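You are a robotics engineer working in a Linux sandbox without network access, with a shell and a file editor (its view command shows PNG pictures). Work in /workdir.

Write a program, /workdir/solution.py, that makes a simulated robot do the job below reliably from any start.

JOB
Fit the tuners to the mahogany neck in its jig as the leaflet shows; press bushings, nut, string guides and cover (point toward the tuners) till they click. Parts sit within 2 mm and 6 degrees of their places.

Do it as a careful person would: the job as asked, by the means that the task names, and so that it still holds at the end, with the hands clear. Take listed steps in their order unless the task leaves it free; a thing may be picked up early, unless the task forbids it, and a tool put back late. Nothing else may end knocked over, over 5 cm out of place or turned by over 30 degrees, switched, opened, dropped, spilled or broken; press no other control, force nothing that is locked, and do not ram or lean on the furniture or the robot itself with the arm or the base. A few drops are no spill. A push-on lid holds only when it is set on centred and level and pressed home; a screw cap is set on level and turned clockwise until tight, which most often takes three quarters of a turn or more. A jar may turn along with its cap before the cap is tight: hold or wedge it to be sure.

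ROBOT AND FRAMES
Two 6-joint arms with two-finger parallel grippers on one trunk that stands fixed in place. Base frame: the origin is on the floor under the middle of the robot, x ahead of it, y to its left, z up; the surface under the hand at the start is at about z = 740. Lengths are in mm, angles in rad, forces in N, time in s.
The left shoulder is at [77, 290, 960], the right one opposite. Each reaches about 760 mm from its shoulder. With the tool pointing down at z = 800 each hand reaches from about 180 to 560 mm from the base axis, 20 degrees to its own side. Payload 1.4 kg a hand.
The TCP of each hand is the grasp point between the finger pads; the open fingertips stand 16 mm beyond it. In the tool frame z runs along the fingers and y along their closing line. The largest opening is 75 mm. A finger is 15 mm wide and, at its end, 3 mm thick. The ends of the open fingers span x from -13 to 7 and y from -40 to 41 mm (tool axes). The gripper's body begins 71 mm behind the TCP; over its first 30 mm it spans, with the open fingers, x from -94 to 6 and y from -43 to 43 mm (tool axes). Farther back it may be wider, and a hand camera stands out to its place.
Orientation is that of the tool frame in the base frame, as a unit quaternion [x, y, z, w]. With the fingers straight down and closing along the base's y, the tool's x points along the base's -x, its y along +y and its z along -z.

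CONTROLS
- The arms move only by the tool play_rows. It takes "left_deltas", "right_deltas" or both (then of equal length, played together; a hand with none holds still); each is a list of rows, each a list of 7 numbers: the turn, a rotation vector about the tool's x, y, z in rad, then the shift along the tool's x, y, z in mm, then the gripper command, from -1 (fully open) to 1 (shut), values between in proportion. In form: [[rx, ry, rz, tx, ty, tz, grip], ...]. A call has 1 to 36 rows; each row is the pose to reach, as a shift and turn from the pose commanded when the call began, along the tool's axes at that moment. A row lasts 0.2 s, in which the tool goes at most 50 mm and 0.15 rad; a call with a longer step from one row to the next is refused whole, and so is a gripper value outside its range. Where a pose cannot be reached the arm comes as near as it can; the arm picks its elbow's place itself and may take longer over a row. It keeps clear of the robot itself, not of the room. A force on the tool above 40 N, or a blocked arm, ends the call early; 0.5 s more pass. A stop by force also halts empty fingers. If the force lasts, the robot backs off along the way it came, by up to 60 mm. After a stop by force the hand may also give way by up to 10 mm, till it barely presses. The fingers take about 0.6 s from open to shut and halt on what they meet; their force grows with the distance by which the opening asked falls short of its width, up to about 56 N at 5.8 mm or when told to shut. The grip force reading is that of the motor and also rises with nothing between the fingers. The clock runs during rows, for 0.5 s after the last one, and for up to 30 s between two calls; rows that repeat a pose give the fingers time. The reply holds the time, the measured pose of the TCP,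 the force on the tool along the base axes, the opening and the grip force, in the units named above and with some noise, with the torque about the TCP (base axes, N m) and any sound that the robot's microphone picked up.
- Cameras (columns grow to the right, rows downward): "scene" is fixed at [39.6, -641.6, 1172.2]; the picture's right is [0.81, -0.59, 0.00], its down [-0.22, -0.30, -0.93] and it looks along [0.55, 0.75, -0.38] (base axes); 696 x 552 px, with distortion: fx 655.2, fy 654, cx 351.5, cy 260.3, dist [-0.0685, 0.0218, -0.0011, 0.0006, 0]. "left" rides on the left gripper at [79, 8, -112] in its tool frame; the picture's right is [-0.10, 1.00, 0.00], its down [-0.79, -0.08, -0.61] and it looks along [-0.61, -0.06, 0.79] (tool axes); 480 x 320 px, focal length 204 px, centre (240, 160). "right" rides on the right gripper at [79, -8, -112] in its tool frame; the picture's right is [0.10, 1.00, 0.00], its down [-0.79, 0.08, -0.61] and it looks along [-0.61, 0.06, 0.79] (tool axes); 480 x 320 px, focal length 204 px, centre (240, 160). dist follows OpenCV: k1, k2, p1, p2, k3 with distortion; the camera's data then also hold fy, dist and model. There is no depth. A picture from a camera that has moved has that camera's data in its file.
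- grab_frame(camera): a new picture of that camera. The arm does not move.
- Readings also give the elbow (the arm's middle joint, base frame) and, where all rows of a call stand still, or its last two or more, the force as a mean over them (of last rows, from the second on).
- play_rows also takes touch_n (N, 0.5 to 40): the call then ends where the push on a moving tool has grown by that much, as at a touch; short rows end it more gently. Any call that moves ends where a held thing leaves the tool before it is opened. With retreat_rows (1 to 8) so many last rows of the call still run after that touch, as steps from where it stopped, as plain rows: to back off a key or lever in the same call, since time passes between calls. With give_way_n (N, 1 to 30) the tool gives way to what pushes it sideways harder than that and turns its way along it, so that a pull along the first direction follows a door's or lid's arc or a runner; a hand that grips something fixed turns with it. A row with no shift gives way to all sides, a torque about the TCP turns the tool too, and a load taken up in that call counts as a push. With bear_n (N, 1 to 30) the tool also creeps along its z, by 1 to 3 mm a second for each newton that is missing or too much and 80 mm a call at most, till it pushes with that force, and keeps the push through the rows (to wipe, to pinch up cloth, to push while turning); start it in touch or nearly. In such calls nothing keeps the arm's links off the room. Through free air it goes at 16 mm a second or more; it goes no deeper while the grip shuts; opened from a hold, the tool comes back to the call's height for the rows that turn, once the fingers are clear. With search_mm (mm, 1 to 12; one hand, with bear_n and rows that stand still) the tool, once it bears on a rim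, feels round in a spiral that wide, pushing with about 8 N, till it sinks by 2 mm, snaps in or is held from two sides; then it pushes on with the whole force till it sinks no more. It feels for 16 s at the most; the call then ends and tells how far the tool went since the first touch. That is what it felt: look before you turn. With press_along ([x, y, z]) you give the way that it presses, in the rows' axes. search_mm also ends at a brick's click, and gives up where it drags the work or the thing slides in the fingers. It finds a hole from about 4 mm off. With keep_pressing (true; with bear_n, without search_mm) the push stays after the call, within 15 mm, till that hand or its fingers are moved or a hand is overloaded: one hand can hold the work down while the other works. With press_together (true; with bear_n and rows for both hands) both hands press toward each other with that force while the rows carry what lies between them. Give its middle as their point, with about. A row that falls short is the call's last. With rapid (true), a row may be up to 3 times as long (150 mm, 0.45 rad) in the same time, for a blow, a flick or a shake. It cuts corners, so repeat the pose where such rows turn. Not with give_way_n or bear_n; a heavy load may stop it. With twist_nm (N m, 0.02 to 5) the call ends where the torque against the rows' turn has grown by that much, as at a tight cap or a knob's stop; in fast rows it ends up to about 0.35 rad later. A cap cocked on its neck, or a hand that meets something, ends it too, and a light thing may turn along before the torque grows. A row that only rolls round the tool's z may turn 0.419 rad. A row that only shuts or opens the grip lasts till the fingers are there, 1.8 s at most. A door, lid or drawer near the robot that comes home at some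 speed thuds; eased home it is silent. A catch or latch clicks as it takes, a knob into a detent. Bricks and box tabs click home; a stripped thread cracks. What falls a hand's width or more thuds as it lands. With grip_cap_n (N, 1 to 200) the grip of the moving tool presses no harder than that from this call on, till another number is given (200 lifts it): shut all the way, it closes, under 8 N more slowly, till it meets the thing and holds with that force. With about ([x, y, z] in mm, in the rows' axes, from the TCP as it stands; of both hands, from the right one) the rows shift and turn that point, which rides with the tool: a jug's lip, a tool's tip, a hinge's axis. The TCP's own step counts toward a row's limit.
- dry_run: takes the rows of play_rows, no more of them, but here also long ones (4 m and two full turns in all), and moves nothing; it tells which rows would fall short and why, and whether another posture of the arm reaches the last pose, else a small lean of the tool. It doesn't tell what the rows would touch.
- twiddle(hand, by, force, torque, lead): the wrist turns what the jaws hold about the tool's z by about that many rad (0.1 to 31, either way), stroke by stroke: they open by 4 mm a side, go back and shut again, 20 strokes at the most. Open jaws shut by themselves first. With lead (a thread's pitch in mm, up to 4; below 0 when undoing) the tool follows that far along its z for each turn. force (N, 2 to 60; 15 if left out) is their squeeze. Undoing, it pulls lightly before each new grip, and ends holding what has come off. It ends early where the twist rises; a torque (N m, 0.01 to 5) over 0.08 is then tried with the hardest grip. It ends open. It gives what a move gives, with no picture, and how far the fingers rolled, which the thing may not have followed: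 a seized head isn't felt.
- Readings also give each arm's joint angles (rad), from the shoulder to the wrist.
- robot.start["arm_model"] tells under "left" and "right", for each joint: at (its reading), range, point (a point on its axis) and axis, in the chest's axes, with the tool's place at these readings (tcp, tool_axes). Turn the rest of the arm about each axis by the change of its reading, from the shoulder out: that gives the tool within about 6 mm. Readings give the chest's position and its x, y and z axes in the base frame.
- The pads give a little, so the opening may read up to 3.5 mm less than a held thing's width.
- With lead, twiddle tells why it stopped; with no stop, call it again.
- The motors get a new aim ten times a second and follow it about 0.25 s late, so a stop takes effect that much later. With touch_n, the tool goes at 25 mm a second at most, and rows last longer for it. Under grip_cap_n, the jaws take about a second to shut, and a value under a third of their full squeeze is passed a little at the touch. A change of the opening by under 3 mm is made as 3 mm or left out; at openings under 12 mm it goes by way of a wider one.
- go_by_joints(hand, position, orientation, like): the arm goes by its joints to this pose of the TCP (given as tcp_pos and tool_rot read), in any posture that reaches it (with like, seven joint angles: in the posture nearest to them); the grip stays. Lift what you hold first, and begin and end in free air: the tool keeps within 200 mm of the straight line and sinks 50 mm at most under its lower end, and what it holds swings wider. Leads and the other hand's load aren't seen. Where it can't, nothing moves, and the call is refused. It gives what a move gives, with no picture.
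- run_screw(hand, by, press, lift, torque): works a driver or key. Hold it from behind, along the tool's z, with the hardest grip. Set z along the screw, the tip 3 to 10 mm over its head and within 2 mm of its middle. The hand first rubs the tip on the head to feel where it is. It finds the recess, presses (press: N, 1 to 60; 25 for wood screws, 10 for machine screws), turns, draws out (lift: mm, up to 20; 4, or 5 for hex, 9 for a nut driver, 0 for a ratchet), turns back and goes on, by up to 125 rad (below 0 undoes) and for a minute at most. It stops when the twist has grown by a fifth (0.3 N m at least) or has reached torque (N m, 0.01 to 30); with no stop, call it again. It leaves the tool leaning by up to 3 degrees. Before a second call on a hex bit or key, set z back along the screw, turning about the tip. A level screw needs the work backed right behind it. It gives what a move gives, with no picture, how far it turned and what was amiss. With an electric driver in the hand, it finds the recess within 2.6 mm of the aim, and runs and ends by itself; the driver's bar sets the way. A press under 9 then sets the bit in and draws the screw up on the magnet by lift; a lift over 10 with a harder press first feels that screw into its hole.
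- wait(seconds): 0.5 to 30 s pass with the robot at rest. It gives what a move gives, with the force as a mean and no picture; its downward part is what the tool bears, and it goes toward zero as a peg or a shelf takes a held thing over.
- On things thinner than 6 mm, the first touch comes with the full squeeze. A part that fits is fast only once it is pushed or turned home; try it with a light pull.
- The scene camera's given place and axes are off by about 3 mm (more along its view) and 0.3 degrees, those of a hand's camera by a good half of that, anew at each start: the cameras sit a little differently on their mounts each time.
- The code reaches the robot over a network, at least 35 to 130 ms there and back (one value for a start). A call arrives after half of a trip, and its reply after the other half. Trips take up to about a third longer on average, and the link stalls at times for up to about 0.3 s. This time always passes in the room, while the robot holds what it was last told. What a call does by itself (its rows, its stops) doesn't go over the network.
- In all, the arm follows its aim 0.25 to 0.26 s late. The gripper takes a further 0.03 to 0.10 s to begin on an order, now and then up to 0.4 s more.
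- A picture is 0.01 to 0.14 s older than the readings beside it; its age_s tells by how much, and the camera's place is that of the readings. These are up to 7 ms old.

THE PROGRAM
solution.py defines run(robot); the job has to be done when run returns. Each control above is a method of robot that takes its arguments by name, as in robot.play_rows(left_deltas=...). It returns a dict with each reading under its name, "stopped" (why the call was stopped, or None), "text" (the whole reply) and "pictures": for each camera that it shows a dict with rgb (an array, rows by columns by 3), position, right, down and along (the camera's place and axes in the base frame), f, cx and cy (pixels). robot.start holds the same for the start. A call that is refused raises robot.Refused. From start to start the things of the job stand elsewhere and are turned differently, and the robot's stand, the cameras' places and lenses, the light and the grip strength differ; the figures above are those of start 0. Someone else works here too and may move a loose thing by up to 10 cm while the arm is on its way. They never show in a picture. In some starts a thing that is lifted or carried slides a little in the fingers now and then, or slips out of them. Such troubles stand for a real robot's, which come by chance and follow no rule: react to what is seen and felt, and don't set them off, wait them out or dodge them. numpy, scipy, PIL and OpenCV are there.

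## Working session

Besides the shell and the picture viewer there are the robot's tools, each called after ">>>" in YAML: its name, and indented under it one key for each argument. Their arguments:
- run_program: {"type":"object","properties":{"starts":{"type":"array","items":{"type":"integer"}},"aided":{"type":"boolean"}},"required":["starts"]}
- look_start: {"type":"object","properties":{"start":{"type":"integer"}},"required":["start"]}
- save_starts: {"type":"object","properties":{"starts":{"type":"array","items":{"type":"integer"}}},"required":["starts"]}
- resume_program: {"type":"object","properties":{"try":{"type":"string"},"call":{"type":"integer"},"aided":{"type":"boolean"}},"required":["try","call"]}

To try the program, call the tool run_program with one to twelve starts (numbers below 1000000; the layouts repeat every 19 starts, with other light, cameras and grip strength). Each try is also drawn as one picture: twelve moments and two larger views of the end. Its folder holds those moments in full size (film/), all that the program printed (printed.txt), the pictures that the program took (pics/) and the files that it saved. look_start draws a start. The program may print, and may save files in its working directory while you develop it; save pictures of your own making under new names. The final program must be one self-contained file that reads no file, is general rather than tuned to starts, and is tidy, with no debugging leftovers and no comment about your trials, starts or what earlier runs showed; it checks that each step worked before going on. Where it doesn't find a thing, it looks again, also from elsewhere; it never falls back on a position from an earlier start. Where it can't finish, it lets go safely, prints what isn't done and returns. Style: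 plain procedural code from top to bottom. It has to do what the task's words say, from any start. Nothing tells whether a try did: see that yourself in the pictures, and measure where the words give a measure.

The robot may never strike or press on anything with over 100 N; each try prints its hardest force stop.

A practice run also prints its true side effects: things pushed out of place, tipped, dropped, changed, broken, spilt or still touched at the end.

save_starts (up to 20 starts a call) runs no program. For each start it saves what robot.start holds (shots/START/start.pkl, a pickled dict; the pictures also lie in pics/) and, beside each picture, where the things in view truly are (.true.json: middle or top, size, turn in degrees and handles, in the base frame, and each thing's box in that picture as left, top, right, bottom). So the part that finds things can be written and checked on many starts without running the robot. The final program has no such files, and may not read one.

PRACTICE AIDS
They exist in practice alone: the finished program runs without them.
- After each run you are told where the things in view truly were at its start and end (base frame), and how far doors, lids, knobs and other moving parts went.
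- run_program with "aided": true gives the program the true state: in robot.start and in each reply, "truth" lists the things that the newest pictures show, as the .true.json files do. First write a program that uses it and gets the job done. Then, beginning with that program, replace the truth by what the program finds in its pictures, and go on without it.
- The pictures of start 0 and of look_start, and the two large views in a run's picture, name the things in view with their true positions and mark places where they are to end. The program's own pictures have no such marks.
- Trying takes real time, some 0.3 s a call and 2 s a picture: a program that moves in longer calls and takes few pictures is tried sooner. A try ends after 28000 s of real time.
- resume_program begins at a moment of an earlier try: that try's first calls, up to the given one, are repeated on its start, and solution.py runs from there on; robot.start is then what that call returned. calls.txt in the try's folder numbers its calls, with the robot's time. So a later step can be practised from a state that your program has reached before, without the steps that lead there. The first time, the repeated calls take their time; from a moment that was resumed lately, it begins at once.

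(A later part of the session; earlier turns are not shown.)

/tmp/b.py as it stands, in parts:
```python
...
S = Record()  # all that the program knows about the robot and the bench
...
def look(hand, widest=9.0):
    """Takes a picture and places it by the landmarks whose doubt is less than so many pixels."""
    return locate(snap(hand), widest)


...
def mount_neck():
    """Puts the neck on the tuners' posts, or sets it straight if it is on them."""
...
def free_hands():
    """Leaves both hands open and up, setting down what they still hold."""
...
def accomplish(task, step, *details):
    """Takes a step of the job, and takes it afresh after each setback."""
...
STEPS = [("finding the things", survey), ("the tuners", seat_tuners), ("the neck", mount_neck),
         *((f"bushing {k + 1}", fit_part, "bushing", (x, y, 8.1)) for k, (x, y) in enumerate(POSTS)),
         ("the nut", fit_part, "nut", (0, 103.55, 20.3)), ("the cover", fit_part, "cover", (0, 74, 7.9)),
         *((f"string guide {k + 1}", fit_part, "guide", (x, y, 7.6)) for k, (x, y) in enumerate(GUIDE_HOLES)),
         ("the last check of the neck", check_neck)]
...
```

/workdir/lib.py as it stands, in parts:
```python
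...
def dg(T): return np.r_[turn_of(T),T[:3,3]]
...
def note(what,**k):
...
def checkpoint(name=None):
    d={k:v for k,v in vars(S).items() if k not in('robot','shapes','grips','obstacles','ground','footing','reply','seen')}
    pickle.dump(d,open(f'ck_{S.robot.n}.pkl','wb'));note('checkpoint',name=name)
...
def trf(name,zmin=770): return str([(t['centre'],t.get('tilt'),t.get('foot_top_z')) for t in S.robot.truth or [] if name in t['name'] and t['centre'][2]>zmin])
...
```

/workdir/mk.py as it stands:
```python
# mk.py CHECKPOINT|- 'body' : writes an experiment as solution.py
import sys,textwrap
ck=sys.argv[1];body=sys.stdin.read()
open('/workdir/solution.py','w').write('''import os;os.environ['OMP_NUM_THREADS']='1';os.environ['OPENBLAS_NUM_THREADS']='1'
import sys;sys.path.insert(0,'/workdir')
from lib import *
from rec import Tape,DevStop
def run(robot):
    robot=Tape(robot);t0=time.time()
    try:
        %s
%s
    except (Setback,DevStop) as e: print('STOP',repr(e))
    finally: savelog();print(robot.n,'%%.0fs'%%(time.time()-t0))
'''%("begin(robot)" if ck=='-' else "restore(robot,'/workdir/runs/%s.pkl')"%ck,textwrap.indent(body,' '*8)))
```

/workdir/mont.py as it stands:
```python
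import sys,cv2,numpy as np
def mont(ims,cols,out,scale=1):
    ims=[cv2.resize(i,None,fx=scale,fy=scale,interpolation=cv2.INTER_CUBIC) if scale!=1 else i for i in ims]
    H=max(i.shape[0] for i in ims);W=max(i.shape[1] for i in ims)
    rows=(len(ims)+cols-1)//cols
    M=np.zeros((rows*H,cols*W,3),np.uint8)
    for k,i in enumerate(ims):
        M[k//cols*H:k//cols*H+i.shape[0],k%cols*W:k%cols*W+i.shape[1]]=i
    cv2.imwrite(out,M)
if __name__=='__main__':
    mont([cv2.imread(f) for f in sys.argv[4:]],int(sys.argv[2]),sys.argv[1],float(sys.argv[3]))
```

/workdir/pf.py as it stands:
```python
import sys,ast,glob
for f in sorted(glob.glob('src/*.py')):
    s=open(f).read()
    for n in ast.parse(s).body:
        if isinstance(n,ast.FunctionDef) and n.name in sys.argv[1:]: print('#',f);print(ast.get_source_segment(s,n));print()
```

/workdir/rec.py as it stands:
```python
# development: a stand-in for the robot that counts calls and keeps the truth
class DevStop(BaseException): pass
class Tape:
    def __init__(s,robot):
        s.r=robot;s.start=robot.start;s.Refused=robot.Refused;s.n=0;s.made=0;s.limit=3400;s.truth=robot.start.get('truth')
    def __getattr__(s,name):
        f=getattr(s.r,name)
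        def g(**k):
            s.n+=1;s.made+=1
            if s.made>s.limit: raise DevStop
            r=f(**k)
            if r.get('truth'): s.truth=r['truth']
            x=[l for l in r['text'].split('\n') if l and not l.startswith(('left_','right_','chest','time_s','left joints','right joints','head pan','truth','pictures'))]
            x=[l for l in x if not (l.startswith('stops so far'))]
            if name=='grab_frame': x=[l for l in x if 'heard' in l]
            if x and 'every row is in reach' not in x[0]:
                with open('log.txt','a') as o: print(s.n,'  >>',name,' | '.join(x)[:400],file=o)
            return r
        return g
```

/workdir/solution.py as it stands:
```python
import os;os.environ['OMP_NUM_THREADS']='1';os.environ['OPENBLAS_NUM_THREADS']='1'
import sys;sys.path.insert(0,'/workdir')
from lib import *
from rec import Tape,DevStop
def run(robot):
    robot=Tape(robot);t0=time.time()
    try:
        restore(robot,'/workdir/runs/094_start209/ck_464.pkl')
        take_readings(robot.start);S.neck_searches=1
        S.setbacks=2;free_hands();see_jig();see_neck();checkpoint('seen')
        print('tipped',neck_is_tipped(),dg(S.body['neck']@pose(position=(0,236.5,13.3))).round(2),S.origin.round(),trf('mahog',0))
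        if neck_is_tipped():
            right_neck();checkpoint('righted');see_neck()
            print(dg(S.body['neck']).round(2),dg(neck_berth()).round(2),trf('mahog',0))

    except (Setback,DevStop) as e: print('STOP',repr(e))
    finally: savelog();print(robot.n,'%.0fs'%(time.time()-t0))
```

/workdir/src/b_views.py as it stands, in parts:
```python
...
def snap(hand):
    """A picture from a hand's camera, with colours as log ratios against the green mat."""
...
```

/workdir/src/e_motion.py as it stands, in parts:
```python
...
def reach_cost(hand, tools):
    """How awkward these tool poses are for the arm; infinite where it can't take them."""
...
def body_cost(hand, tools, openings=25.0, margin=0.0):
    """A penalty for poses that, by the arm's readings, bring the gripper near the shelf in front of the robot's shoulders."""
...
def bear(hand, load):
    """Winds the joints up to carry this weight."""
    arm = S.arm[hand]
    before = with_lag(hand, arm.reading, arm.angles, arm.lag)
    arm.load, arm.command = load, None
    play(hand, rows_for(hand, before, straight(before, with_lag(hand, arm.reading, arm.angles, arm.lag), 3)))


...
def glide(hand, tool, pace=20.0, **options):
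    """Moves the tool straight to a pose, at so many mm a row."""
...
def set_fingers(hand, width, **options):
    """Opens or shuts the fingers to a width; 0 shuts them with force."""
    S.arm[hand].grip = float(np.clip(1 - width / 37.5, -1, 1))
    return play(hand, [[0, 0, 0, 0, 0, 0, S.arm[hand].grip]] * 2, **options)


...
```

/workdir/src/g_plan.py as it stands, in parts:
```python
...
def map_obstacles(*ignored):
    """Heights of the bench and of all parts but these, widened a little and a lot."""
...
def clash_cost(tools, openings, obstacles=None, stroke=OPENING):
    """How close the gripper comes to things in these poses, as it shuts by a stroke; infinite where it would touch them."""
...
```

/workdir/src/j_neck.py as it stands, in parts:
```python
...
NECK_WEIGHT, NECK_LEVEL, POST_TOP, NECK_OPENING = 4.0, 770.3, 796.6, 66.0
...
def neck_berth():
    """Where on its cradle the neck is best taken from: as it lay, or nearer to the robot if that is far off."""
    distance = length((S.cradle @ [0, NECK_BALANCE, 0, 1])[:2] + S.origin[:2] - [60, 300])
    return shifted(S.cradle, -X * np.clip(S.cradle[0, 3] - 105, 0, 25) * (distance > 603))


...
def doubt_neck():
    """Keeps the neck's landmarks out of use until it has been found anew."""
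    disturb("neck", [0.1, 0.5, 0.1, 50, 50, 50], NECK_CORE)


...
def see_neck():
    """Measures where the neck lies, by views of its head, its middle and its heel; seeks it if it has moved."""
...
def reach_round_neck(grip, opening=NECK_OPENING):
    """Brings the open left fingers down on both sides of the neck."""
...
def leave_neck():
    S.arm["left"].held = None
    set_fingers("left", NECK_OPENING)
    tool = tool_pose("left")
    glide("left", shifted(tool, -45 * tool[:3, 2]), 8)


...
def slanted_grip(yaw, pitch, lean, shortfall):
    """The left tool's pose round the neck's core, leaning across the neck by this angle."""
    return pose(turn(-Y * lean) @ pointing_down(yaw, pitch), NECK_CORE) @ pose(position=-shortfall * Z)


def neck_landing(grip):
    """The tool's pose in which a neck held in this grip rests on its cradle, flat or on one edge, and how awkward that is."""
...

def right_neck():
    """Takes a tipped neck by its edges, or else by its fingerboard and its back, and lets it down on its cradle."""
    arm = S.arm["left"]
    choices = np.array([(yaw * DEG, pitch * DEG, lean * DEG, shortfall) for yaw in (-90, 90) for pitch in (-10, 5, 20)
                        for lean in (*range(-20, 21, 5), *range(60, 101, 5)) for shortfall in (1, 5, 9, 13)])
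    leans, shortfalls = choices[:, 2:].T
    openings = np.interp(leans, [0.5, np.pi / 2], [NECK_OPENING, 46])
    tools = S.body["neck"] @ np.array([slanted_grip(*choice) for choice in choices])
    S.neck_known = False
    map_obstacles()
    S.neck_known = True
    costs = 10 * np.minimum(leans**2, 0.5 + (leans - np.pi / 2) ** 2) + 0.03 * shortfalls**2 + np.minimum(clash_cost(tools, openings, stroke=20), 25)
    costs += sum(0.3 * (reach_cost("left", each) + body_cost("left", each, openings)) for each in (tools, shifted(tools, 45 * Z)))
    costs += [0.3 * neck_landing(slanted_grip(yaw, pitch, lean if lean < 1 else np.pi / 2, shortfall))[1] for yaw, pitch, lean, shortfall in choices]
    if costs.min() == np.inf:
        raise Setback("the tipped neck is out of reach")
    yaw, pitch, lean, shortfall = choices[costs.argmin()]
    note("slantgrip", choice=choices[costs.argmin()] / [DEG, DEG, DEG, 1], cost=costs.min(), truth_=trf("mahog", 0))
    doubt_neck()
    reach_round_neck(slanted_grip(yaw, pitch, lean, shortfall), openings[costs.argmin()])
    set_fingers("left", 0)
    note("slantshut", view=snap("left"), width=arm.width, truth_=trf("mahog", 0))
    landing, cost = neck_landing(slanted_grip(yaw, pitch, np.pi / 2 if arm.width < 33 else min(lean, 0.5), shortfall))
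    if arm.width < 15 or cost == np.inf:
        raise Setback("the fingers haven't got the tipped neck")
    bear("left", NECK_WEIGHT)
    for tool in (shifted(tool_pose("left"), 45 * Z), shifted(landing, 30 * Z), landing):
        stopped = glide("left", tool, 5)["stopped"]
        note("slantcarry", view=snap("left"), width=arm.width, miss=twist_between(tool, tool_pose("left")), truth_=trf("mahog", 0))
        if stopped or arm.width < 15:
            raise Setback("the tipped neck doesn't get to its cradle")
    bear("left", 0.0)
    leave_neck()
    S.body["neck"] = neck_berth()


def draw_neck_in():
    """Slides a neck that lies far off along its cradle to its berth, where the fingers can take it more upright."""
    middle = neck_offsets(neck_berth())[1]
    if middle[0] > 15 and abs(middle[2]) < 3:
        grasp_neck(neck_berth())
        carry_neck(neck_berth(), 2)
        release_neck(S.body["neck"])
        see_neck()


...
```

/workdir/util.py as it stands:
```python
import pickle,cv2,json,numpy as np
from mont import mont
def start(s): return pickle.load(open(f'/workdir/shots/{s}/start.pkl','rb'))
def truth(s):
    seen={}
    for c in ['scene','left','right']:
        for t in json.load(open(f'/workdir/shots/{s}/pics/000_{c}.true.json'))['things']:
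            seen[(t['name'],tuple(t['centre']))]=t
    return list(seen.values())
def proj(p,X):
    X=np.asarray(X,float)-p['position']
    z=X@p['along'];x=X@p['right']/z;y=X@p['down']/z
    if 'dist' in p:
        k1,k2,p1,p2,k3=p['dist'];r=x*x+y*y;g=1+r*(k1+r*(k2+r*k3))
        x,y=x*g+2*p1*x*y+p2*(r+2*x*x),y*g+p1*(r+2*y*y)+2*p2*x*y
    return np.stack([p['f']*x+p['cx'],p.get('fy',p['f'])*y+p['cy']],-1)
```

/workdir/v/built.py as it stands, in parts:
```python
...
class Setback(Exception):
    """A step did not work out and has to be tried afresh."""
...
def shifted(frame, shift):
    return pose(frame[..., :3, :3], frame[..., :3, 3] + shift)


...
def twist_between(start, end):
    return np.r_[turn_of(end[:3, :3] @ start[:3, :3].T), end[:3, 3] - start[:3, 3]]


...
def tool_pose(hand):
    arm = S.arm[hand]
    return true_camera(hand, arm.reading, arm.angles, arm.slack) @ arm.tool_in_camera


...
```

>>> resume_program:
  try: "runs/094_start209"
  call: 464
  aided: true

```text
start 209: the program ran to its end; ended at 695 s after 86 calls; force stops 0; side effects: tn neck is still touched; tn jig is still touched; picture: runs/102_start209/film.png
truly, at the start (base frame, mm): mahogany neck middle [605.0, 210.0, 777.0], turned -89.0 degrees; bass side tuner middle [390.0, -178.0, 767.0], turned -9.0 degrees; bass side tuner middle [501.0, -172.0, 767.0], turned 24.0 degrees; bass side tuner middle [565.0, -140.0, 767.0], turned -104.0 degrees; treble side tuner middle [362.0, -264.0, 767.0], turned -27.0 degrees; treble side tuner middle [474.0, -252.0, 767.0], turned -153.0 degrees; treble side tuner middle [578.0, -270.0, 767.0], turned 39.0 degrees; tuner bushing middle [352.0, 190.0, 753.0], turned 86.0 degrees; tuner bushing middle [398.0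, 351.0, 744.0], turned 168.0 degrees; tuner bushing middle [396.0, -75.0, 744.0], turned -90.0 degrees; tuner bushing middle [382.0, 43.0, 753.0], turned 158.0 degrees; tuner bushing middle [392.0, 246.0, 746.0], turned 94.0 degrees; tuner bushing middle [375.0, -12.0, 753.0], turned -56.0 degrees; bone nut middle [395.0, 410.0, 742.0], turned 178.0 degrees; truss rod cover middle [332.0, 259.0, 751.0], turned 0.0 degrees; string guide middle [317.0, 328.0, 744.0], turned 25.0 degrees
truly, at the end (base frame, mm): mahogany neck middle [559.0, 220.0, 767.0], turned -90.0 degrees; bass side tuner middle [531.0, 21.0, 775.0], turned -90.0 degrees; bass side tuner middle [531.0, -19.0, 775.0], turned -90.0 degrees; bass side tuner middle [531.0, -59.0, 775.0], turned -90.0 degrees; treble side tuner middle [457.0, -18.0, 777.0], turned 90.0 degrees; treble side tuner middle [456.0, -59.0, 777.0], turned 89.0 degrees; treble side tuner middle [457.0, 21.0, 777.0], turned 90.0 degrees; tuner bushing middle [352.0, 190.0, 753.0], turned 86.0 degrees; tuner bushing middle [398.0, 351.0, 744.0], turned 168.0 degrees; tuner bushing middle [396.0, -75.0, 744.0], turned -90.0 degrees; tuner bushing middle [382.0, 43.0, 753.0], turned 158.0 degrees; tuner bushing middle [392.0, 246.0, 746.0], turned 94.0 degrees; tuner bushing middle [375.0, -12.0, 753.0], turned -56.0 degrees; bone nut middle [395.0, 410.0, 742.0], turned 178.0 degrees; truss rod cover middle [332.0, 259.0, 751.0], turned 0.0 degrees; string guide middle [317.0, 328.0, 744.0], turned 25.0 degrees
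tipped True [ -0.02   0.57  -0.02  63.78 237.62 769.78] [496. -15.   0.] [([557.0, 220.0, 767.0], 28, [733.0, 801.0])]
STOP Setback("the fingers don't get down beside the neck")
550 116s
```

```bash
cd /workdir && grep -E "slant|shut|bulk|settle" runs/102_start209/log.txt | cut -c1-260; python - <<'E'
from lib import *
print(LOWER_FINGER.round(1).tolist()[:40]);print(UPPER_FINGER.round(1).tolist())
E
python pf.py gripper_points; grep -n "^CRADLE" src/*.py
```

```text
542 bulk views=m194/0,m109/0,m19/0,m211/0,m93/0,m11/0,m112/0,m339/0,m164/0,m114/0,m81/0,m68/0,m15/0,m39/0 neck=[ -1.3  32.9  -1.   54.    1.  764.9] truth_=[([557.0, 220.0, 767.0], 28, [733.0, 801.0])]
542 slantgrip choice=[-90.   5.  90.   1.] cost=31.26 truth_=[([557.0, 220.0, 767.0], 28, [733.0, 801.0])]
546 settle miss=[  7.5  -1.1 -11.9] across=1.50 q3=2.22 swing=0.06
547 settle miss=[-3.2 -0.7 -7.3] across=1.50 q3=2.17 swing=0.05
548 settle miss=[-3.5 -0.1 -6.5] across=1.50 q3=2.17 swing=-0.14
549 settle miss=[-3.6 -0.1 -6.1] across=1.50 q3=2.17 swing=-0.09
550 settle miss=[-3.7 -0.1 -6.1] across=1.50 q3=2.17 swing=-0.08
550 shut miss=[ 0.  -1.1  0.1  3.7  0.1  6.1]
[[-5.0, 0.0, 16.0], [-5.0, 2.8, 16.0], [-1.3, 0.0, 16.0], [-1.3, 2.8, 16.0], [2.3, 0.0, 16.0], [2.3, 2.8, 16.0], [6.0, 0.0, 16.0], [6.0, 2.8, 16.0], [-7.2, 0.0, 13.0], [-7.2, 3.3, 13.0], [-3.9, 3.3, 13.0], [-0.6, 3.3, 13.0], [2.7, 3.3, 13.0], [6.0, 0.0, 13.0], [6.0, 3.3, 13.0], [-9.5, 0.0, 10.0], [-9.5, 3.8, 10.0], [-5.6, 3.8, 10.0], [-1.8, 3.8, 10.0], [2.1, 3.8, 10.0], [6.0, 0.0, 10.0], [6.0, 3.8, 10.0], [-12.5, 0.0, 6.0], [-12.5, 4.5, 6.0], [-8.8, 4.5, 6.0], [-5.1, 4.5, 6.0], [-1.4, 4.5, 6.0], [2.3, 4.5, 6.0], [6.0, 0.0, 6.0], [6.0, 4.5, 6.0], [-15.5, 0.0, 2.0], [-15.5, 5.2, 2.0], [-11.9, 5.2, 2.0], [-8.3, 5.2, 2.0], [-4.8, 5.2, 2.0], [-1.2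, 5.2, 2.0], [2.4, 5.2, 2.0], [6.0, 0.0, 2.0], [6.0, 5.2, 2.0], [-19.0, 0.0, -2.0]]
[[-28.0, 0.0, -11.0], [-28.0, 7.4, -11.0], [-16.7, 7.4, -11.0], [-5.3, 7.4, -11.0], [6.0, 0.0, -11.0], [6.0, 7.4, -11.0], [-36.1, 0.0, -18.0], [-36.1, 10.2, -18.0], [-25.6, 10.2, -18.0], [-15.1, 10.2, -18.0], [-4.5, 10.2, -18.0], [6.0, 0.0, -18.0], [6.0, 10.2, -18.0], [-44.2, 0.0, -25.0], [-44.2, 13.0, -25.0], [-31.7, 13.0, -25.0], [-19.1, 13.0, -25.0], [-6.6, 13.0, -25.0], [6.0, 0.0, -25.0], [6.0, 13.0, -25.0], [-56.0, 0.0, -33.0], [-56.0, 16.2, -33.0], [-43.6, 16.2, -33.0], [-31.2, 16.2, -33.0], [-18.8, 16.2, -33.0], [-6.4, 16.2, -33.0], [6.0, 0.0, -33.0], [6.0, 16.2, -33.0], [-74.0, 0.0, -42.0], [-74.0, 19.8, -42.0], [-60.7, 19.8, -42.0], [-47.3, 19.8, -42.0], [-34.0, 19.8, -42.0], [-20.7, 19.8, -42.0], [-7.3, 19.8, -42.0], [6.0, 0.0, -42.0], [6.0, 19.8, -42.0], [-85.6, 0.0, -51.0], [-85.6, 22.2, -51.0], [-72.5, 22.2, -51.0], [-59.4, 22.2, -51.0], [-46.3, 22.2, -51.0], [-33.3, 22.2, -51.0], [-20.2, 22.2, -51.0], [-7.1, 22.2, -51.0], [6.0, 0.0, -51.0], [6.0, 22.2, -51.0], [-94.0, 0.0, -60.0], [-94.0, 24.0, -60.0], [-81.5, 24.0, -60.0], [-69.0, 24.0, -60.0], [-56.5, 24.0, -60.0], [-44.0, 24.0, -60.0], [-31.5, 24.0, -60.0], [-19.0, 24.0, -60.0], [-6.5, 24.0, -60.0], [6.0, 0.0, -60.0], [6.0, 24.0, -60.0]]
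# src/g_plan.py
def gripper_points():
    """Points on the lower part of a finger (y from its inner face), on its upper part, and on the body."""
    def finger(levels, spacing):
        rows = []
        for z in levels:
            low, high, thick = (np.interp(-z, -FINGER_SECTIONS[:, 0], FINGER_SECTIONS[:, k]) for k in (1, 2, 3))
            across = np.linspace(low, high, int((high - low) / spacing) + 2)
            rows += [(x, y, z) for x in across for y in ((0, thick) if x in (low, high) or z == 16 else (thick,))]
        return np.array(rows)

    body = [(x, y, z) for x in (-94, 20) for y in (-43, -21, 0, 21, 43) for z in (-71, -101, -190)]
    body += [(79 + x, y, -112 + z) for x, z in ((15, 13), (-13, 15), (18, -18)) for y in (-24, -8, 8, 24)]
    return finger((16, 13, 10, 6, 2, -2, -6), 4), finger((-11, -18, -25, -33, -42, -51, -60), 14), np.array(body)

src/d_parts.py:6:CRADLE = ((0, 230, 15, 302, -16, "jig"), (0, -20, 37, 14, 0, "any"), (0, 517, 37, 14, 0, "any"))
```

```bash
cd /workdir && python - <<'E'
s=open('src/j_neck.py').read()
a=s.index('def right_neck():');b=s.index('def draw_neck_in')
s=s[:a]+'''def right_neck():
    """Takes a tipped neck as the fingers can get at it, and lets it down on its cradle; the opening tells how it is rolled in them."""
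    arm = S.arm["left"]
    choices = np.array([(yaw * DEG, pitch * DEG, lean * DEG, shortfall) for yaw in (-90, 90) for pitch in (-10, 5, 20)
                        for lean in range(-20, 101, 4) for shortfall in (-2, 1, 4, 7)])
    leans, shortfalls = choices[:, 2:].T
    openings = np.interp(leans / DEG, [30, 90], [NECK_OPENING - 2, 44])
    tools = S.body["neck"] @ np.array([slanted_grip(*choice) for choice in choices])
    S.neck_known = False
    map_obstacles()
    S.neck_known = True
    costs = np.interp(abs(leans) / DEG, [12, 40, 65, 80], [0, 4, 4, 2]) + 0.03 * (shortfalls + 2) ** 2 + clash_cost(tools, openings, stroke=20)
    costs += sum(0.2 * (reach_cost("left", each) + body_cost("left", each, openings)) for each in (tools, shifted(tools, 45 * Z)))
    costs += [0.2 * sum(neck_landing(slanted_grip(yaw, pitch, each, 0))[1] for each in (lean, np.pi / 2)) for yaw, pitch, lean, _ in choices]
    if costs.min() == np.inf:
        raise Setback("the tipped neck is out of reach")
    yaw, pitch, lean, shortfall = choices[costs.argmin()]
    note("slantgrip", choice=choices[costs.argmin()] / [DEG, DEG, DEG, 1], cost=costs.min(), truth_=trf("mahog", 0))
    doubt_neck()
    reach_round_neck(slanted_grip(yaw, pitch, lean, shortfall), openings[costs.argmin()])
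    set_fingers("left", 0)
    note("slantshut", view=snap("left"), width=arm.width, truth_=trf("mahog", 0))
    bear("left", NECK_WEIGHT)
    glide("left", shifted(tool_pose("left"), 45 * Z), 5)
    for lift in (35, 20, 0):
        note("slantcarry", view=snap("left"), width=arm.width, truth_=trf("mahog", 0))
        slant = np.interp(arm.width, [25, 38, 43, 45], [90 * DEG, 60 * DEG, 42 * DEG, min(lean, 35 * DEG)])
        landing, cost = neck_landing(slanted_grip(yaw, pitch, slant, shortfall))
        if arm.width < 15 or cost == np.inf or glide("left", shifted(landing, lift * Z), 5)["stopped"]:
            raise Setback("the tipped neck doesn't get to its cradle")
    note("slantcarry", view=snap("left"), width=arm.width, miss=twist_between(landing, tool_pose("left")), truth_=trf("mahog", 0))
    bear("left", 0.0)
    leave_neck()
    S.body["neck"] = neck_berth()


'''+s[b:]
open('src/j_neck.py','w').write(s)
E
ls runs/102_start209/ck*; python mk.py 102_start209/ck_542 <<'E'
right_neck();checkpoint('righted');see_neck()
print(dg(S.body['neck']).round(2),dg(neck_berth()).round(2),trf('mahog',0))
E
```

```text
runs/102_start209/ck_542.pkl
```

>>> resume_program:
  try: "runs/102_start209"
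  call: 542
  aided: true

```text
start 209: the program ran to its end; ended at 776 s after 93 calls; force stops 0; side effects: none; picture: runs/103_start209/film.png
truly, at the start (base frame, mm): mahogany neck middle [605.0, 210.0, 777.0], turned -89.0 degrees; bass side tuner middle [390.0, -178.0, 767.0], turned -9.0 degrees; bass side tuner middle [501.0, -172.0, 767.0], turned 24.0 degrees; bass side tuner middle [565.0, -140.0, 767.0], turned -104.0 degrees; treble side tuner middle [362.0, -264.0, 767.0], turned -27.0 degrees; treble side tuner middle [474.0, -252.0, 767.0], turned -153.0 degrees; treble side tuner middle [578.0, -270.0, 767.0], turned 39.0 degrees; tuner bushing middle [352.0, 190.0, 753.0], turned 86.0 degrees; tuner bushing middle [398.0, 351.0, 744.0], turned 168.0 degrees; tuner bushing middle [396.0, -75.0, 744.0], turned -90.0 degrees; tuner bushing middle [382.0, 43.0, 753.0], turned 158.0 degrees; tuner bushing middle [392.0, 246.0, 746.0], turned 94.0 degrees; tuner bushing middle [375.0, -12.0, 753.0], turned -56.0 degrees; bone nut middle [395.0, 410.0, 742.0], turned 178.0 degrees; truss rod cover middle [332.0, 259.0, 751.0], turned 0.0 degrees; string guide middle [317.0, 328.0, 744.0], turned 25.0 degrees
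truly, at the end (base frame, mm): mahogany neck middle [607.0, 209.0, 777.0], turned -88.0 degrees; bass side tuner middle [527.0, 21.0, 777.0], turned -90.0 degrees; bass side tuner middle [527.0, -19.0, 777.0], turned -90.0 degrees; bass side tuner middle [527.0, -59.0, 777.0], turned -90.0 degrees; treble side tuner middle [457.0, -19.0, 777.0], turned 90.0 degrees; treble side tuner middle [456.0, -59.0, 777.0], turned 90.0 degrees; treble side tuner middle [457.0, 21.0, 777.0], turned 90.0 degrees; tuner bushing middle [352.0, 190.0, 753.0], turned 86.0 degrees; tuner bushing middle [398.0, 351.0, 744.0], turned 168.0 degrees; tuner bushing middle [396.0, -75.0, 744.0], turned -90.0 degrees; tuner bushing middle [382.0, 43.0, 753.0], turned 158.0 degrees; tuner bushing middle [392.0, 246.0, 746.0], turned 94.0 degrees; tuner bushing middle [375.0, -12.0, 753.0], turned -56.0 degrees; bone nut middle [395.0, 410.0, 742.0], turned 178.0 degrees; truss rod cover middle [332.0, 259.0, 751.0], turned 0.0 degrees; string guide middle [317.0, 328.0, 744.0], turned 25.0 degrees
[  0.     0.     0.03 121.5   -9.87 764.36] [  0.    -0.     0.01 115.19  -9.49 764.19] [([607.0, 209.0, 777.0], 0, [764.0, 791.0])]
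635 67s
```

```bash
cd /workdir && grep -E "slant|shut|bulk|findneck" runs/103_start209/log.txt | cut -c1-200; cp -r src src_bak_103
```

```text
542 slantgrip choice=[90.  5. 32.  1.] cost=5.00 truth_=[([557.0, 220.0, 767.0], 28, [733.0, 801.0])]
550 shut miss=[-0.2  0.2 -0.1  0.  -0.1 -0.2]
553 slantshut view=m0/0 width=46.10 truth_=[([558.0, 220.0, 767.0], 28, [733.0, 801.0])]
558 slantcarry view=m0/0 width=46.10 truth_=[([553.0, 221.0, 805.0], 30, [770.0, 839.0])]
560 slantcarry view=m0/0 width=45.90 truth_=[([598.0, 211.0, 804.0], 3, [781.0, 827.0])]
562 slantcarry view=m0/0 width=45.90 truth_=[([602.0, 209.0, 794.0], 4, [773.0, 815.0])]
564 slantcarry view=m0/0 width=45.80 miss=[-0.2 -1.1  0.2  3.6 -0.6  6.3] truth_=[([606.0, 209.0, 779.0], 4, [762.0, 795.0])]
615 findneck views=m96/0,m263/0,m171/0,m82/0,m48/0,m151/0,m86/0,m46/0 neck=[ -0.1  -1.6   1.4 122.  -10.9 764.1] truth_=[([607.0, 209.0, 777.0], 0, [764.0, 791.0])]
```

```bash
cd /workdir && cat > mkdrop.sh <<'X'
python mk.py - <<E
x=$1[int(os.getcwd().split('start')[1])]
for st in STEPS[:2]: accomplish(*st);S.done+=1
checkpoint('tuners')
first=[1]
def step():
    if not first: return mount_neck()
    first.pop()
$(sed 's/^/    /' exp_drop.txt)
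    free_hands();look('left');print('x',x,'cradle',S.cradle[0,3].round(),trf('mahog',0))
    raise Setback('let go')
try: accomplish('the neck',step)
except Defeat: print('DEFEAT')
checkpoint('neck');print(trf('mahog',0))
E
X
bash mkdrop.sh "{300:12,301:22,302:30,303:36,304:40,305:48,306:56}"; python build.py /tmp/b.py; sed -n 5,40p solution.py
```

```text
unused top: set()
undefined: set()
2973 lines
def run(robot):
    robot=Tape(robot);t0=time.time()
    try:
        begin(robot)
        x={300:12,301:22,302:30,303:36,304:40,305:48,306:56}[int(os.getcwd().split('start')[1])]
        for st in STEPS[:2]: accomplish(*st);S.done+=1
        checkpoint('tuners')
        first=[1]
        def step():
            if not first: return mount_neck()
            first.pop()
            see_neck();draw_neck_in();grasp_neck(neck_goal())
            middle, goal = (apply(each, NECK_BALANCE * Y[None])[0] for each in (S.body["neck"], neck_goal()))
            carry_neck(shifted(S.body["neck"], max(POST_TOP + 4 - middle[2], 8) * Z), 6)
            carry_neck(shifted(neck_goal(), np.r_[0.85 * (middle - goal)[:2], POST_TOP + 20 - goal[2]]), 8)
            carry_neck(shifted(neck_goal(), np.r_[x,-x/10,POST_TOP + 19 - goal[2]]), 10)
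            S.arm['left'].held=None;set_fingers('left',66);S.arm['left'].load=0;relax('left')
            checkpoint('dropped')
            free_hands();look('left');print('x',x,'cradle',S.cradle[0,3].round(),trf('mahog',0))
            raise Setback('let go')
        try: accomplish('the neck',step)
        except Defeat: print('DEFEAT')
        checkpoint('neck');print(trf('mahog',0))

    except (Setback,DevStop) as e: print('STOP',repr(e))
    finally: savelog();print(robot.n,'%.0fs'%(time.time()-t0))
```

>>> run_program:
  starts: [300,301,302,303,304,305,306]
  aided: true

```text
start 300: the program ran to its end; ended at 768 s after 649 calls; force stops 0; side effects: none; picture: runs/104_start300/film.png
truly, at the start (base frame, mm): mahogany neck middle [513.0, 46.0, 777.0], turned -89.0 degrees; bass side tuner middle [317.0, -320.0, 767.0], turned -92.0 degrees; bass side tuner middle [401.0, -283.0, 767.0], turned 81.0 degrees; bass side tuner middle [440.0, -346.0, 767.0], turned -152.0 degrees; treble side tuner middle [319.0, -390.0, 767.0], turned -130.0 degrees; treble side tuner middle [416.0, -436.0, 767.0], turned -139.0 degrees; treble side tuner middle [492.0, -423.0, 767.0], turned 143.0 degrees; tuner bushing middle [253.0, 147.0, 753.0], turned -3.0 degrees; tuner bushing middle [230.0, -42.0, 744.0], turned -52.0 degrees; tuner bushing middle [264.0, 17.0, 753.0], turned 9.0 degrees; tuner bushing middle [280.0, -183.0, 753.0], turned 16.0 degrees; tuner bushing middle [297.0, -96.0, 744.0], turned -36.0 degrees; tuner bushing middle [227.0, -251.0, 744.0], turned 110.0 degrees; bone nut middle [296.0, 144.0, 749.0], turned 0.0 degrees; truss rod cover middle [262.0, 189.0, 754.0], turned -90.0 degrees; string guide middle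 [267.0, 89.0, 753.0], turned 84.0 degrees
truly, at the end (base frame, mm): mahogany neck middle [394.0, 71.0, 783.0], turned -90.0 degrees; tuner bushing middle [253.0, 147.0, 753.0], turned -3.0 degrees; tuner bushing middle [230.0, -42.0, 744.0], turned -52.0 degrees; tuner bushing middle [264.0, 17.0, 753.0], turned 9.0 degrees; tuner bushing middle [280.0, -183.0, 753.0], turned 16.0 degrees; tuner bushing middle [297.0, -96.0, 744.0], turned -36.0 degrees; tuner bushing middle [227.0, -251.0, 744.0], turned 110.0 degrees; string guide middle [267.0, 89.0, 753.0], turned 84.0 degrees; neck jig middle [392.0, 71.0, 755.0], turned -90.0 degrees; tuner board middle [404.0, -360.0, 744.0], turned -92.0 degrees; neck cradle middle [513.0, 46.0, 752.0], turned -89.0 degrees; fittings board middle [262.0, 20.0, 748.0], turned -90.0 degrees; leaflet middle [723.0, 53.0, 873.0], turned -84.0 degrees
x 12 cradle 123.0 [([404.0, 73.0, 799.0], 3, [770.0, 829.0])]
the neck: let go
[([394.0, 71.0, 783.0], 0, [770.0, 797.0])]
649 609s

start 301: the program ran to its end; ended at 2357 s after 1771 calls; force stops 0; side effects: none; picture: runs/104_start301/film.png
truly, at the start (base frame, mm): mahogany neck middle [678.0, 182.0, 777.0], turned -93.0 degrees; bass side tuner middle [411.0, -188.0, 767.0], turned 64.0 degrees; bass side tuner middle [569.0, -349.0, 762.0], turned -172.0 degrees; bass side tuner middle [681.0, -189.0, 764.0], turned 85.0 degrees; treble side tuner middle [464.0, -252.0, 767.0], turned -172.0 degrees; treble side tuner middle [575.0, -276.0, 767.0], turned 33.0 degrees; treble side tuner middle [470.0, -322.0, 767.0], turned 147.0 degrees; tuner bushing middle [404.0, 154.0, 753.0], turned -156.0 degrees; tuner bushing middle [402.0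, -94.0, 753.0], turned 113.0 degrees; tuner bushing middle [390.0, -132.0, 753.0], turned 45.0 degrees; tuner bushing middle [447.0, 127.0, 744.0], turned 81.0 degrees; tuner bushing middle [442.0, -25.0, 747.0], turned -113.0 degrees; tuner bushing middle [444.0, -74.0, 744.0], turned -151.0 degrees; bone nut middle [412.0, 340.0, 751.0], turned -64.0 degrees; truss rod cover middle [366.0, 291.0, 745.0], turned -89.0 degrees; string guide middle [452.0, 265.0, 744.0], turned 141.0 degrees
truly, at the end (base frame, mm): mahogany neck middle [633.0, 170.0, 762.0], turned -90.0 degrees; bass side tuner middle [578.0, -109.0, 777.0], turned -91.0 degrees; bass side tuner middle [577.0, -69.0, 777.0], turned -90.0 degrees; bass side tuner middle [577.0, -29.0, 777.0], turned -90.0 degrees; treble side tuner middle [507.0, -109.0, 777.0], turned 90.0 degrees; treble side tuner middle [506.0, -69.0, 777.0], turned 88.0 degrees; treble side tuner middle [506.0, -29.0, 777.0], turned 89.0 degrees; tuner bushing middle [404.0, 154.0, 753.0], turned -156.0 degrees; tuner bushing middle [402.0, -94.0, 753.0], turned 113.0 degrees; tuner bushing middle [390.0, -132.0, 753.0], turned 45.0 degrees; tuner bushing middle [447.0, 127.0, 744.0], turned 81.0 degrees; tuner bushing middle [442.0, -25.0, 747.0], turned -113.0 degrees; tuner bushing middle [444.0, -74.0, 744.0], turned -151.0 degrees; bone nut middle [412.0, 340.0, 751.0], turned -64.0 degrees; truss rod cover middle [366.0, 291.0, 745.0], turned -89.0 degrees; string guide middle [452.0, 265.0, 744.0], turned 141.0 degrees
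x 22 cradle 127.0 [([633.0, 170.0, 762.0], 151, [729.0, 795.0])]
the neck: let go
the neck: the neck isn't to be found
the neck: the tipped neck is out of reach
the neck: the neck isn't to be found
the neck: the tipped neck is out of reach
the neck: the neck isn't to be found
the neck: the tipped neck is out of reach
the neck: the neck isn't to be found
the neck: the tipped neck is out of reach
the neck: the neck isn't to be found
the neck: the tipped neck is out of reach
the neck: the neck isn't to be found
the neck: the tipped neck is out of reach
the neck: the neck isn't to be found
DEFEAT
[([633.0, 170.0, 762.0], 151, [729.0, 795.0])]
1771 1614s

start 302: the program ran to its end; ended at 1031 s after 825 calls; force stops 0; side effects: none; picture: runs/104_start302/film.png
truly, at the start (base frame, mm): mahogany neck middle [559.0, 180.0, 777.0], turned -91.0 degrees; bass side tuner middle [374.0, -231.0, 767.0], turned -157.0 degrees; bass side tuner middle [472.0, -278.0, 767.0], turned 7.0 degrees; bass side tuner middle [614.0, -215.0, 758.0], turned -48.0 degrees; treble side tuner middle [327.0, -366.0, 753.0], turned 75.0 degrees; treble side tuner middle [417.0, -313.0, 767.0], turned -178.0 degrees; treble side tuner middle [591.0, -283.0, 762.0], turned -45.0 degrees; tuner bushing middle [296.0, 135.0, 753.0], turned -125.0 degrees; tuner bushing middle [346.0, 216.0, 744.0], turned -10.0 degrees; tuner bushing middle [327.0, 12.0, 753.0], turned -87.0 degrees; tuner bushing middle [321.0, 76.0, 753.0], turned -39.0 degrees; tuner bushing middle [293.0, -150.0, 744.0], turned 24.0 degrees; tuner bushing middle [301.0, -41.0, 753.0], turned 164.0 degrees; bone nut middle [281.0, 372.0, 749.0], turned 180.0 degrees; truss rod cover middle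 [294.0, 225.0, 754.0], turned -87.0 degrees; string guide middle [351.0, 105.0, 748.0], turned -4.0 degrees
truly, at the end (base frame, mm): mahogany neck middle [442.0, 171.0, 783.0], turned -90.0 degrees; bass side tuner middle [478.0, -110.0, 777.0], turned -90.0 degrees; bass side tuner middle [478.0, -30.0, 777.0], turned -90.0 degrees; bass side tuner middle [478.0, -70.0, 777.0], turned -90.0 degrees; treble side tuner middle [406.0, -30.0, 777.0], turned 90.0 degrees; treble side tuner middle [407.0, -109.0, 777.0], turned 89.0 degrees; treble side tuner middle [406.0, -69.0, 777.0], turned 91.0 degrees; tuner bushing middle [296.0, 135.0, 753.0], turned -125.0 degrees; tuner bushing middle [346.0, 216.0, 744.0], turned -10.0 degrees; tuner bushing middle [321.0, 76.0, 753.0], turned -39.0 degrees; bone nut middle [281.0, 372.0, 749.0], turned 180.0 degrees; truss rod cover middle [294.0, 225.0, 754.0], turned -87.0 degrees; string guide middle [351.0, 105.0, 748.0], turned -4.0 degrees; string guide middle [265.0, 113.0, 744.0], turned 5.0 degrees; neck jig middle [442.0, 172.0, 755.0], turned -90.0 degrees; neck cradle middle [569.0, 180.0, 752.0], turned -92.0 degrees
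x 30 cradle 114.0 [([497.0, 169.0, 776.0], 42, [730.0, 821.0])]
the neck: let go
the neck: the neck isn't to be found
[([442.0, 171.0, 783.0], 0, [770.0, 797.0])]
825 816s

start 303: the program ran to its end; ended at 2150 s after 1576 calls; force stops 0; side effects: none; picture: runs/104_start303/film.png
truly, at the start (base frame, mm): mahogany neck middle [582.0, 223.0, 777.0], turned -93.0 degrees; bass side tuner middle [367.0, -146.0, 767.0], turned -36.0 degrees; bass side tuner middle [437.0, -157.0, 767.0], turned 28.0 degrees; bass side tuner middle [597.0, -139.0, 758.0], turned 175.0 degrees; treble side tuner middle [357.0, -244.0, 767.0], turned 90.0 degrees; treble side tuner middle [395.0, -297.0, 761.0], turned -111.0 degrees; treble side tuner middle [514.0, -270.0, 767.0], turned -106.0 degrees; tuner bushing middle [310.0, 196.0, 753.0], turned 66.0 degrees; tuner bushing middle [303.0, 232.0, 753.0], turned -70.0 degrees; tuner bushing middle [344.0, 1.0, 747.0], turned 94.0 degrees; tuner bushing middle [346.0, -74.0, 744.0], turned -161.0 degrees; tuner bushing middle [280.0, -2.0, 744.0], turned 167.0 degrees; tuner bushing middle [348.0, 76.0, 744.0], turned 29.0 degrees; bone nut middle [346.0, 417.0, 742.0], turned -144.0 degrees; truss rod cover middle [345.0, 342.0, 749.0], turned -2.0 degrees; string guide middle [260.0, 287.0, 744.0], turned -16.0 degrees
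truly, at the end (base frame, mm): mahogany neck middle [534.0, 218.0, 760.0], turned -90.0 degrees; bass side tuner middle [471.0, -19.0, 785.0], turned -90.0 degrees; bass side tuner middle [471.0, -59.0, 785.0], turned -90.0 degrees; bass side tuner middle [508.0, 39.0, 767.0], turned -96.0 degrees; treble side tuner middle [406.0, -59.0, 777.0], turned 88.0 degrees; treble side tuner middle [406.0, 21.0, 777.0], turned 89.0 degrees; treble side tuner middle [406.0, -19.0, 777.0], turned 90.0 degrees; tuner bushing middle [310.0, 196.0, 753.0], turned 66.0 degrees; tuner bushing middle [303.0, 232.0, 753.0], turned -70.0 degrees; tuner bushing middle [344.0, 1.0, 747.0], turned 94.0 degrees; tuner bushing middle [346.0, -74.0, 744.0], turned -161.0 degrees; tuner bushing middle [280.0, -2.0, 744.0], turned 167.0 degrees; tuner bushing middle [348.0, 76.0, 744.0], turned 29.0 degrees; bone nut middle [346.0, 417.0, 742.0], turned -144.0 degrees; truss rod cover middle [345.0, 342.0, 749.0], turned -2.0 degrees; string guide middle [260.0, 287.0, 744.0], turned -16.0 degrees
x 36 cradle 127.0 [([537.0, 219.0, 762.0], 152, [730.0, 794.0])]
the neck: let go
the neck: the neck isn't to be found
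the neck: the fingers don't get down beside the neck
the neck: the neck isn't to be found
the neck: the fingers don't get down beside the neck
the neck: the neck isn't to be found
the neck: the fingers don't get down beside the neck
the neck: the neck isn't to be found
the neck: the fingers don't get down beside the neck
the neck: the neck isn't to be found
the neck: the fingers don't get down beside the neck
the neck: the neck isn't to be found
the neck: the fingers don't get down beside the neck
the neck: the neck isn't to be found
DEFEAT
[([534.0, 218.0, 760.0], 179, [740.0, 780.0])]
1576 1537s

start 304: the program ran to its end; ended at 972 s after 761 calls; force stops 0; side effects: none; picture: runs/104_start304/film.png
truly, at the start (base frame, mm): mahogany neck middle [605.0, 210.0, 777.0], turned -89.0 degrees; bass side tuner middle [390.0, -179.0, 767.0], turned -9.0 degrees; bass side tuner middle [501.0, -172.0, 767.0], turned 24.0 degrees; bass side tuner middle [565.0, -140.0, 767.0], turned -104.0 degrees; treble side tuner middle [362.0, -264.0, 767.0], turned -27.0 degrees; treble side tuner middle [474.0, -252.0, 767.0], turned -153.0 degrees; treble side tuner middle [578.0, -270.0, 767.0], turned 39.0 degrees; tuner bushing middle [352.0, 190.0, 753.0], turned 85.0 degrees; tuner bushing middle [398.0, 351.0, 744.0], turned 168.0 degrees; tuner bushing middle [396.0, -75.0, 744.0], turned -90.0 degrees; tuner bushing middle [382.0, 43.0, 753.0], turned 158.0 degrees; tuner bushing middle [392.0, 245.0, 746.0], turned 94.0 degrees; tuner bushing middle [375.0, -12.0, 753.0], turned -56.0 degrees; bone nut middle [395.0, 410.0, 742.0], turned 178.0 degrees; truss rod cover middle [332.0, 259.0, 751.0], turned 0.0 degrees; string guide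 middle [317.0, 328.0, 744.0], turned 25.0 degrees
truly, at the end (base frame, mm): mahogany neck middle [492.0, 222.0, 783.0], turned -90.0 degrees; bass side tuner middle [527.0, 21.0, 777.0], turned -90.0 degrees; bass side tuner middle [527.0, -19.0, 777.0], turned -90.0 degrees; bass side tuner middle [527.0, -59.0, 777.0], turned -90.0 degrees; treble side tuner middle [456.0, -19.0, 777.0], turned 90.0 degrees; treble side tuner middle [456.0, -59.0, 777.0], turned 90.0 degrees; treble side tuner middle [456.0, 21.0, 777.0], turned 89.0 degrees; tuner bushing middle [352.0, 190.0, 753.0], turned 85.0 degrees; tuner bushing middle [398.0, 351.0, 744.0], turned 168.0 degrees; tuner bushing middle [396.0, -75.0, 744.0], turned -90.0 degrees; tuner bushing middle [382.0, 43.0, 753.0], turned 158.0 degrees; tuner bushing middle [375.0, -12.0, 753.0], turned -56.0 degrees; bone nut middle [395.0, 410.0, 742.0], turned 178.0 degrees; truss rod cover middle [332.0, 259.0, 751.0], turned 0.0 degrees; neck jig middle [491.0, 221.0, 755.0], turned -90.0 degrees; neck cradle middle [630.0, 210.0, 752.0], turned -89.0 degrees
x 40 cradle 116.0 [([547.0, 221.0, 771.0], 25, [734.0, 809.0])]
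the neck: let go
the neck: the neck isn't to be found
[([492.0, 222.0, 783.0], 0, [770.0, 797.0])]
761 784s

start 305: the program ran to its end; ended at 2225 s after 1597 calls; force stops 0; side effects: none; picture: runs/104_start305/film.png
truly, at the start (base frame, mm): mahogany neck middle [514.0, 267.0, 777.0], turned -91.0 degrees; bass side tuner middle [305.0, -125.0, 767.0], turned 19.0 degrees; bass side tuner middle [382.0, -88.0, 767.0], turned 70.0 degrees; bass side tuner middle [533.0, -101.0, 762.0], turned 49.0 degrees; treble side tuner middle [459.0, -200.0, 767.0], turned -65.0 degrees; treble side tuner middle [378.0, -192.0, 767.0], turned 12.0 degrees; treble side tuner middle [534.0, -204.0, 762.0], turned 5.0 degrees; tuner bushing middle [255.0, 89.0, 753.0], turned 132.0 degrees; tuner bushing middle [295.0, -43.0, 744.0], turned 28.0 degrees; tuner bushing middle [281.0, 132.0, 753.0], turned -18.0 degrees; tuner bushing middle [294.0, 42.0, 744.0], turned 96.0 degrees; tuner bushing middle [233.0, -40.0, 746.0], turned -175.0 degrees; tuner bushing middle [228.0, 54.0, 744.0], turned -21.0 degrees; truss rod cover middle [294.0, 335.0, 749.0], turned -134.0 degrees; string guide middle [292.0, 424.0, 744.0], turned -128.0 degrees; fittings board middle [262.0, 220.0, 748.0], turned -90.0 degrees
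truly, at the end (base frame, mm): mahogany neck middle [469.0, 261.0, 758.0], turned -91.0 degrees; bass side tuner middle [423.0, 70.0, 782.0], turned -91.0 degrees; bass side tuner middle [422.0, -10.0, 783.0], turned -91.0 degrees; bass side tuner middle [423.0, 30.0, 782.0], turned -91.0 degrees; treble side tuner middle [355.0, 31.0, 777.0], turned 89.0 degrees; treble side tuner middle [355.0, -9.0, 777.0], turned 89.0 degrees; treble side tuner middle [355.0, 71.0, 777.0], turned 90.0 degrees; tuner bushing middle [255.0, 89.0, 753.0], turned 132.0 degrees; tuner bushing middle [295.0, -43.0, 744.0], turned 28.0 degrees; tuner bushing middle [281.0, 132.0, 753.0], turned -18.0 degrees; tuner bushing middle [294.0, 42.0, 744.0], turned 96.0 degrees; tuner bushing middle [233.0, -40.0, 746.0], turned -175.0 degrees; tuner bushing middle [228.0, 54.0, 744.0], turned -21.0 degrees; truss rod cover middle [294.0, 335.0, 749.0], turned -134.0 degrees; neck cradle middle [546.0, 267.0, 752.0], turned -91.0 degrees; neck jig middle [391.0, 271.0, 755.0], turned -90.0 degrees
x 48 cradle 117.0 [([493.0, 264.0, 763.0], 148, [729.0, 798.0])]
the neck: let go
the neck: the neck isn't to be found
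the neck: the tipped neck doesn't get to its cradle
the neck: the neck isn't to be found
the neck: the fingers don't get down beside the neck
the neck: the neck isn't to be found
the neck: the fingers don't get down beside the neck
the neck: the neck isn't to be found
the neck: the fingers don't get down beside the neck
the neck: the neck isn't to be found
the neck: the fingers don't get down beside the neck
the neck: the neck isn't to be found
the neck: the fingers don't get down beside the neck
the neck: the neck isn't to be found
DEFEAT
[([469.0, 261.0, 758.0], 172, [738.0, 778.0])]
1597 1551s

start 306: the program ran to its end; ended at 1899 s after 1493 calls; force stops 0; side effects: none; picture: runs/104_start306/film.png
truly, at the start (base frame, mm): mahogany neck middle [483.0, 54.0, 777.0], turned -89.0 degrees; bass side tuner middle [189.0, -406.0, 761.0], turned 96.0 degrees; bass side tuner middle [268.0, -287.0, 767.0], turned -23.0 degrees; bass side tuner middle [509.0, -311.0, 758.0], turned -26.0 degrees; treble side tuner middle [252.0, -386.0, 767.0], turned -178.0 degrees; treble side tuner middle [345.0, -394.0, 767.0], turned 90.0 degrees; treble side tuner middle [463.0, -431.0, 767.0], turned -159.0 degrees; tuner bushing middle [246.0, 16.0, 744.0], turned -74.0 degrees; tuner bushing middle [247.0, -118.0, 744.0], turned 151.0 degrees; tuner bushing middle [229.0, 106.0, 753.0], turned 141.0 degrees; tuner bushing middle [182.0, -117.0, 746.0], turned 107.0 degrees; tuner bushing middle [212.0, -167.0, 753.0], turned -90.0 degrees; tuner bushing middle [179.0, -181.0, 744.0], turned -90.0 degrees; bone nut middle [214.0, 244.0, 751.0], turned 86.0 degrees; truss rod cover middle [176.0, 192.0, 746.0], turned -119.0 degrees; string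 guide middle [243.0, 180.0, 744.0], turned 127.0 degrees
truly, at the end (base frame, mm): mahogany neck middle [419.0, 62.0, 754.0], turned -90.0 degrees; tuner bushing middle [246.0, 16.0, 744.0], turned -74.0 degrees; tuner bushing middle [182.0, -117.0, 746.0], turned 107.0 degrees; tuner bushing middle [212.0, -167.0, 753.0], turned -90.0 degrees; tuner bushing middle [179.0, -181.0, 744.0], turned -90.0 degrees; bone nut middle [214.0, 244.0, 751.0], turned 86.0 degrees; string guide middle [244.0, 64.0, 744.0], turned -90.0 degrees; neck cradle middle [492.0, 54.0, 752.0], turned -90.0 degrees; tuner board middle [345.0, -355.0, 744.0], turned -90.0 degrees; neck jig middle [341.0, 71.0, 755.0], turned -90.0 degrees; leaflet middle [721.0, 50.0, 873.0], turned -83.0 degrees; fittings board middle [212.0, 20.0, 748.0], turned -90.0 degrees
x 56 cradle 146.0 [([435.0, 65.0, 762.0], 152, [730.0, 794.0])]
the neck: let go
the neck: the neck isn't to be found
the neck: the fingers don't get down beside the neck
the neck: the neck isn't to be found
the neck: the fingers don't get down beside the neck
the neck: the neck isn't to be found
the neck: the fingers don't get down beside the neck
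the neck: the neck isn't to be found
the neck: the fingers don't get down beside the neck
the neck: the neck isn't to be found
the neck: the fingers don't get down beside the neck
the neck: the neck isn't to be found
the neck: the fingers don't get down beside the neck
the neck: the neck isn't to be found
DEFEAT
[([419.0, 62.0, 754.0], 179, [740.0, 768.0])]
1493 1520s
```

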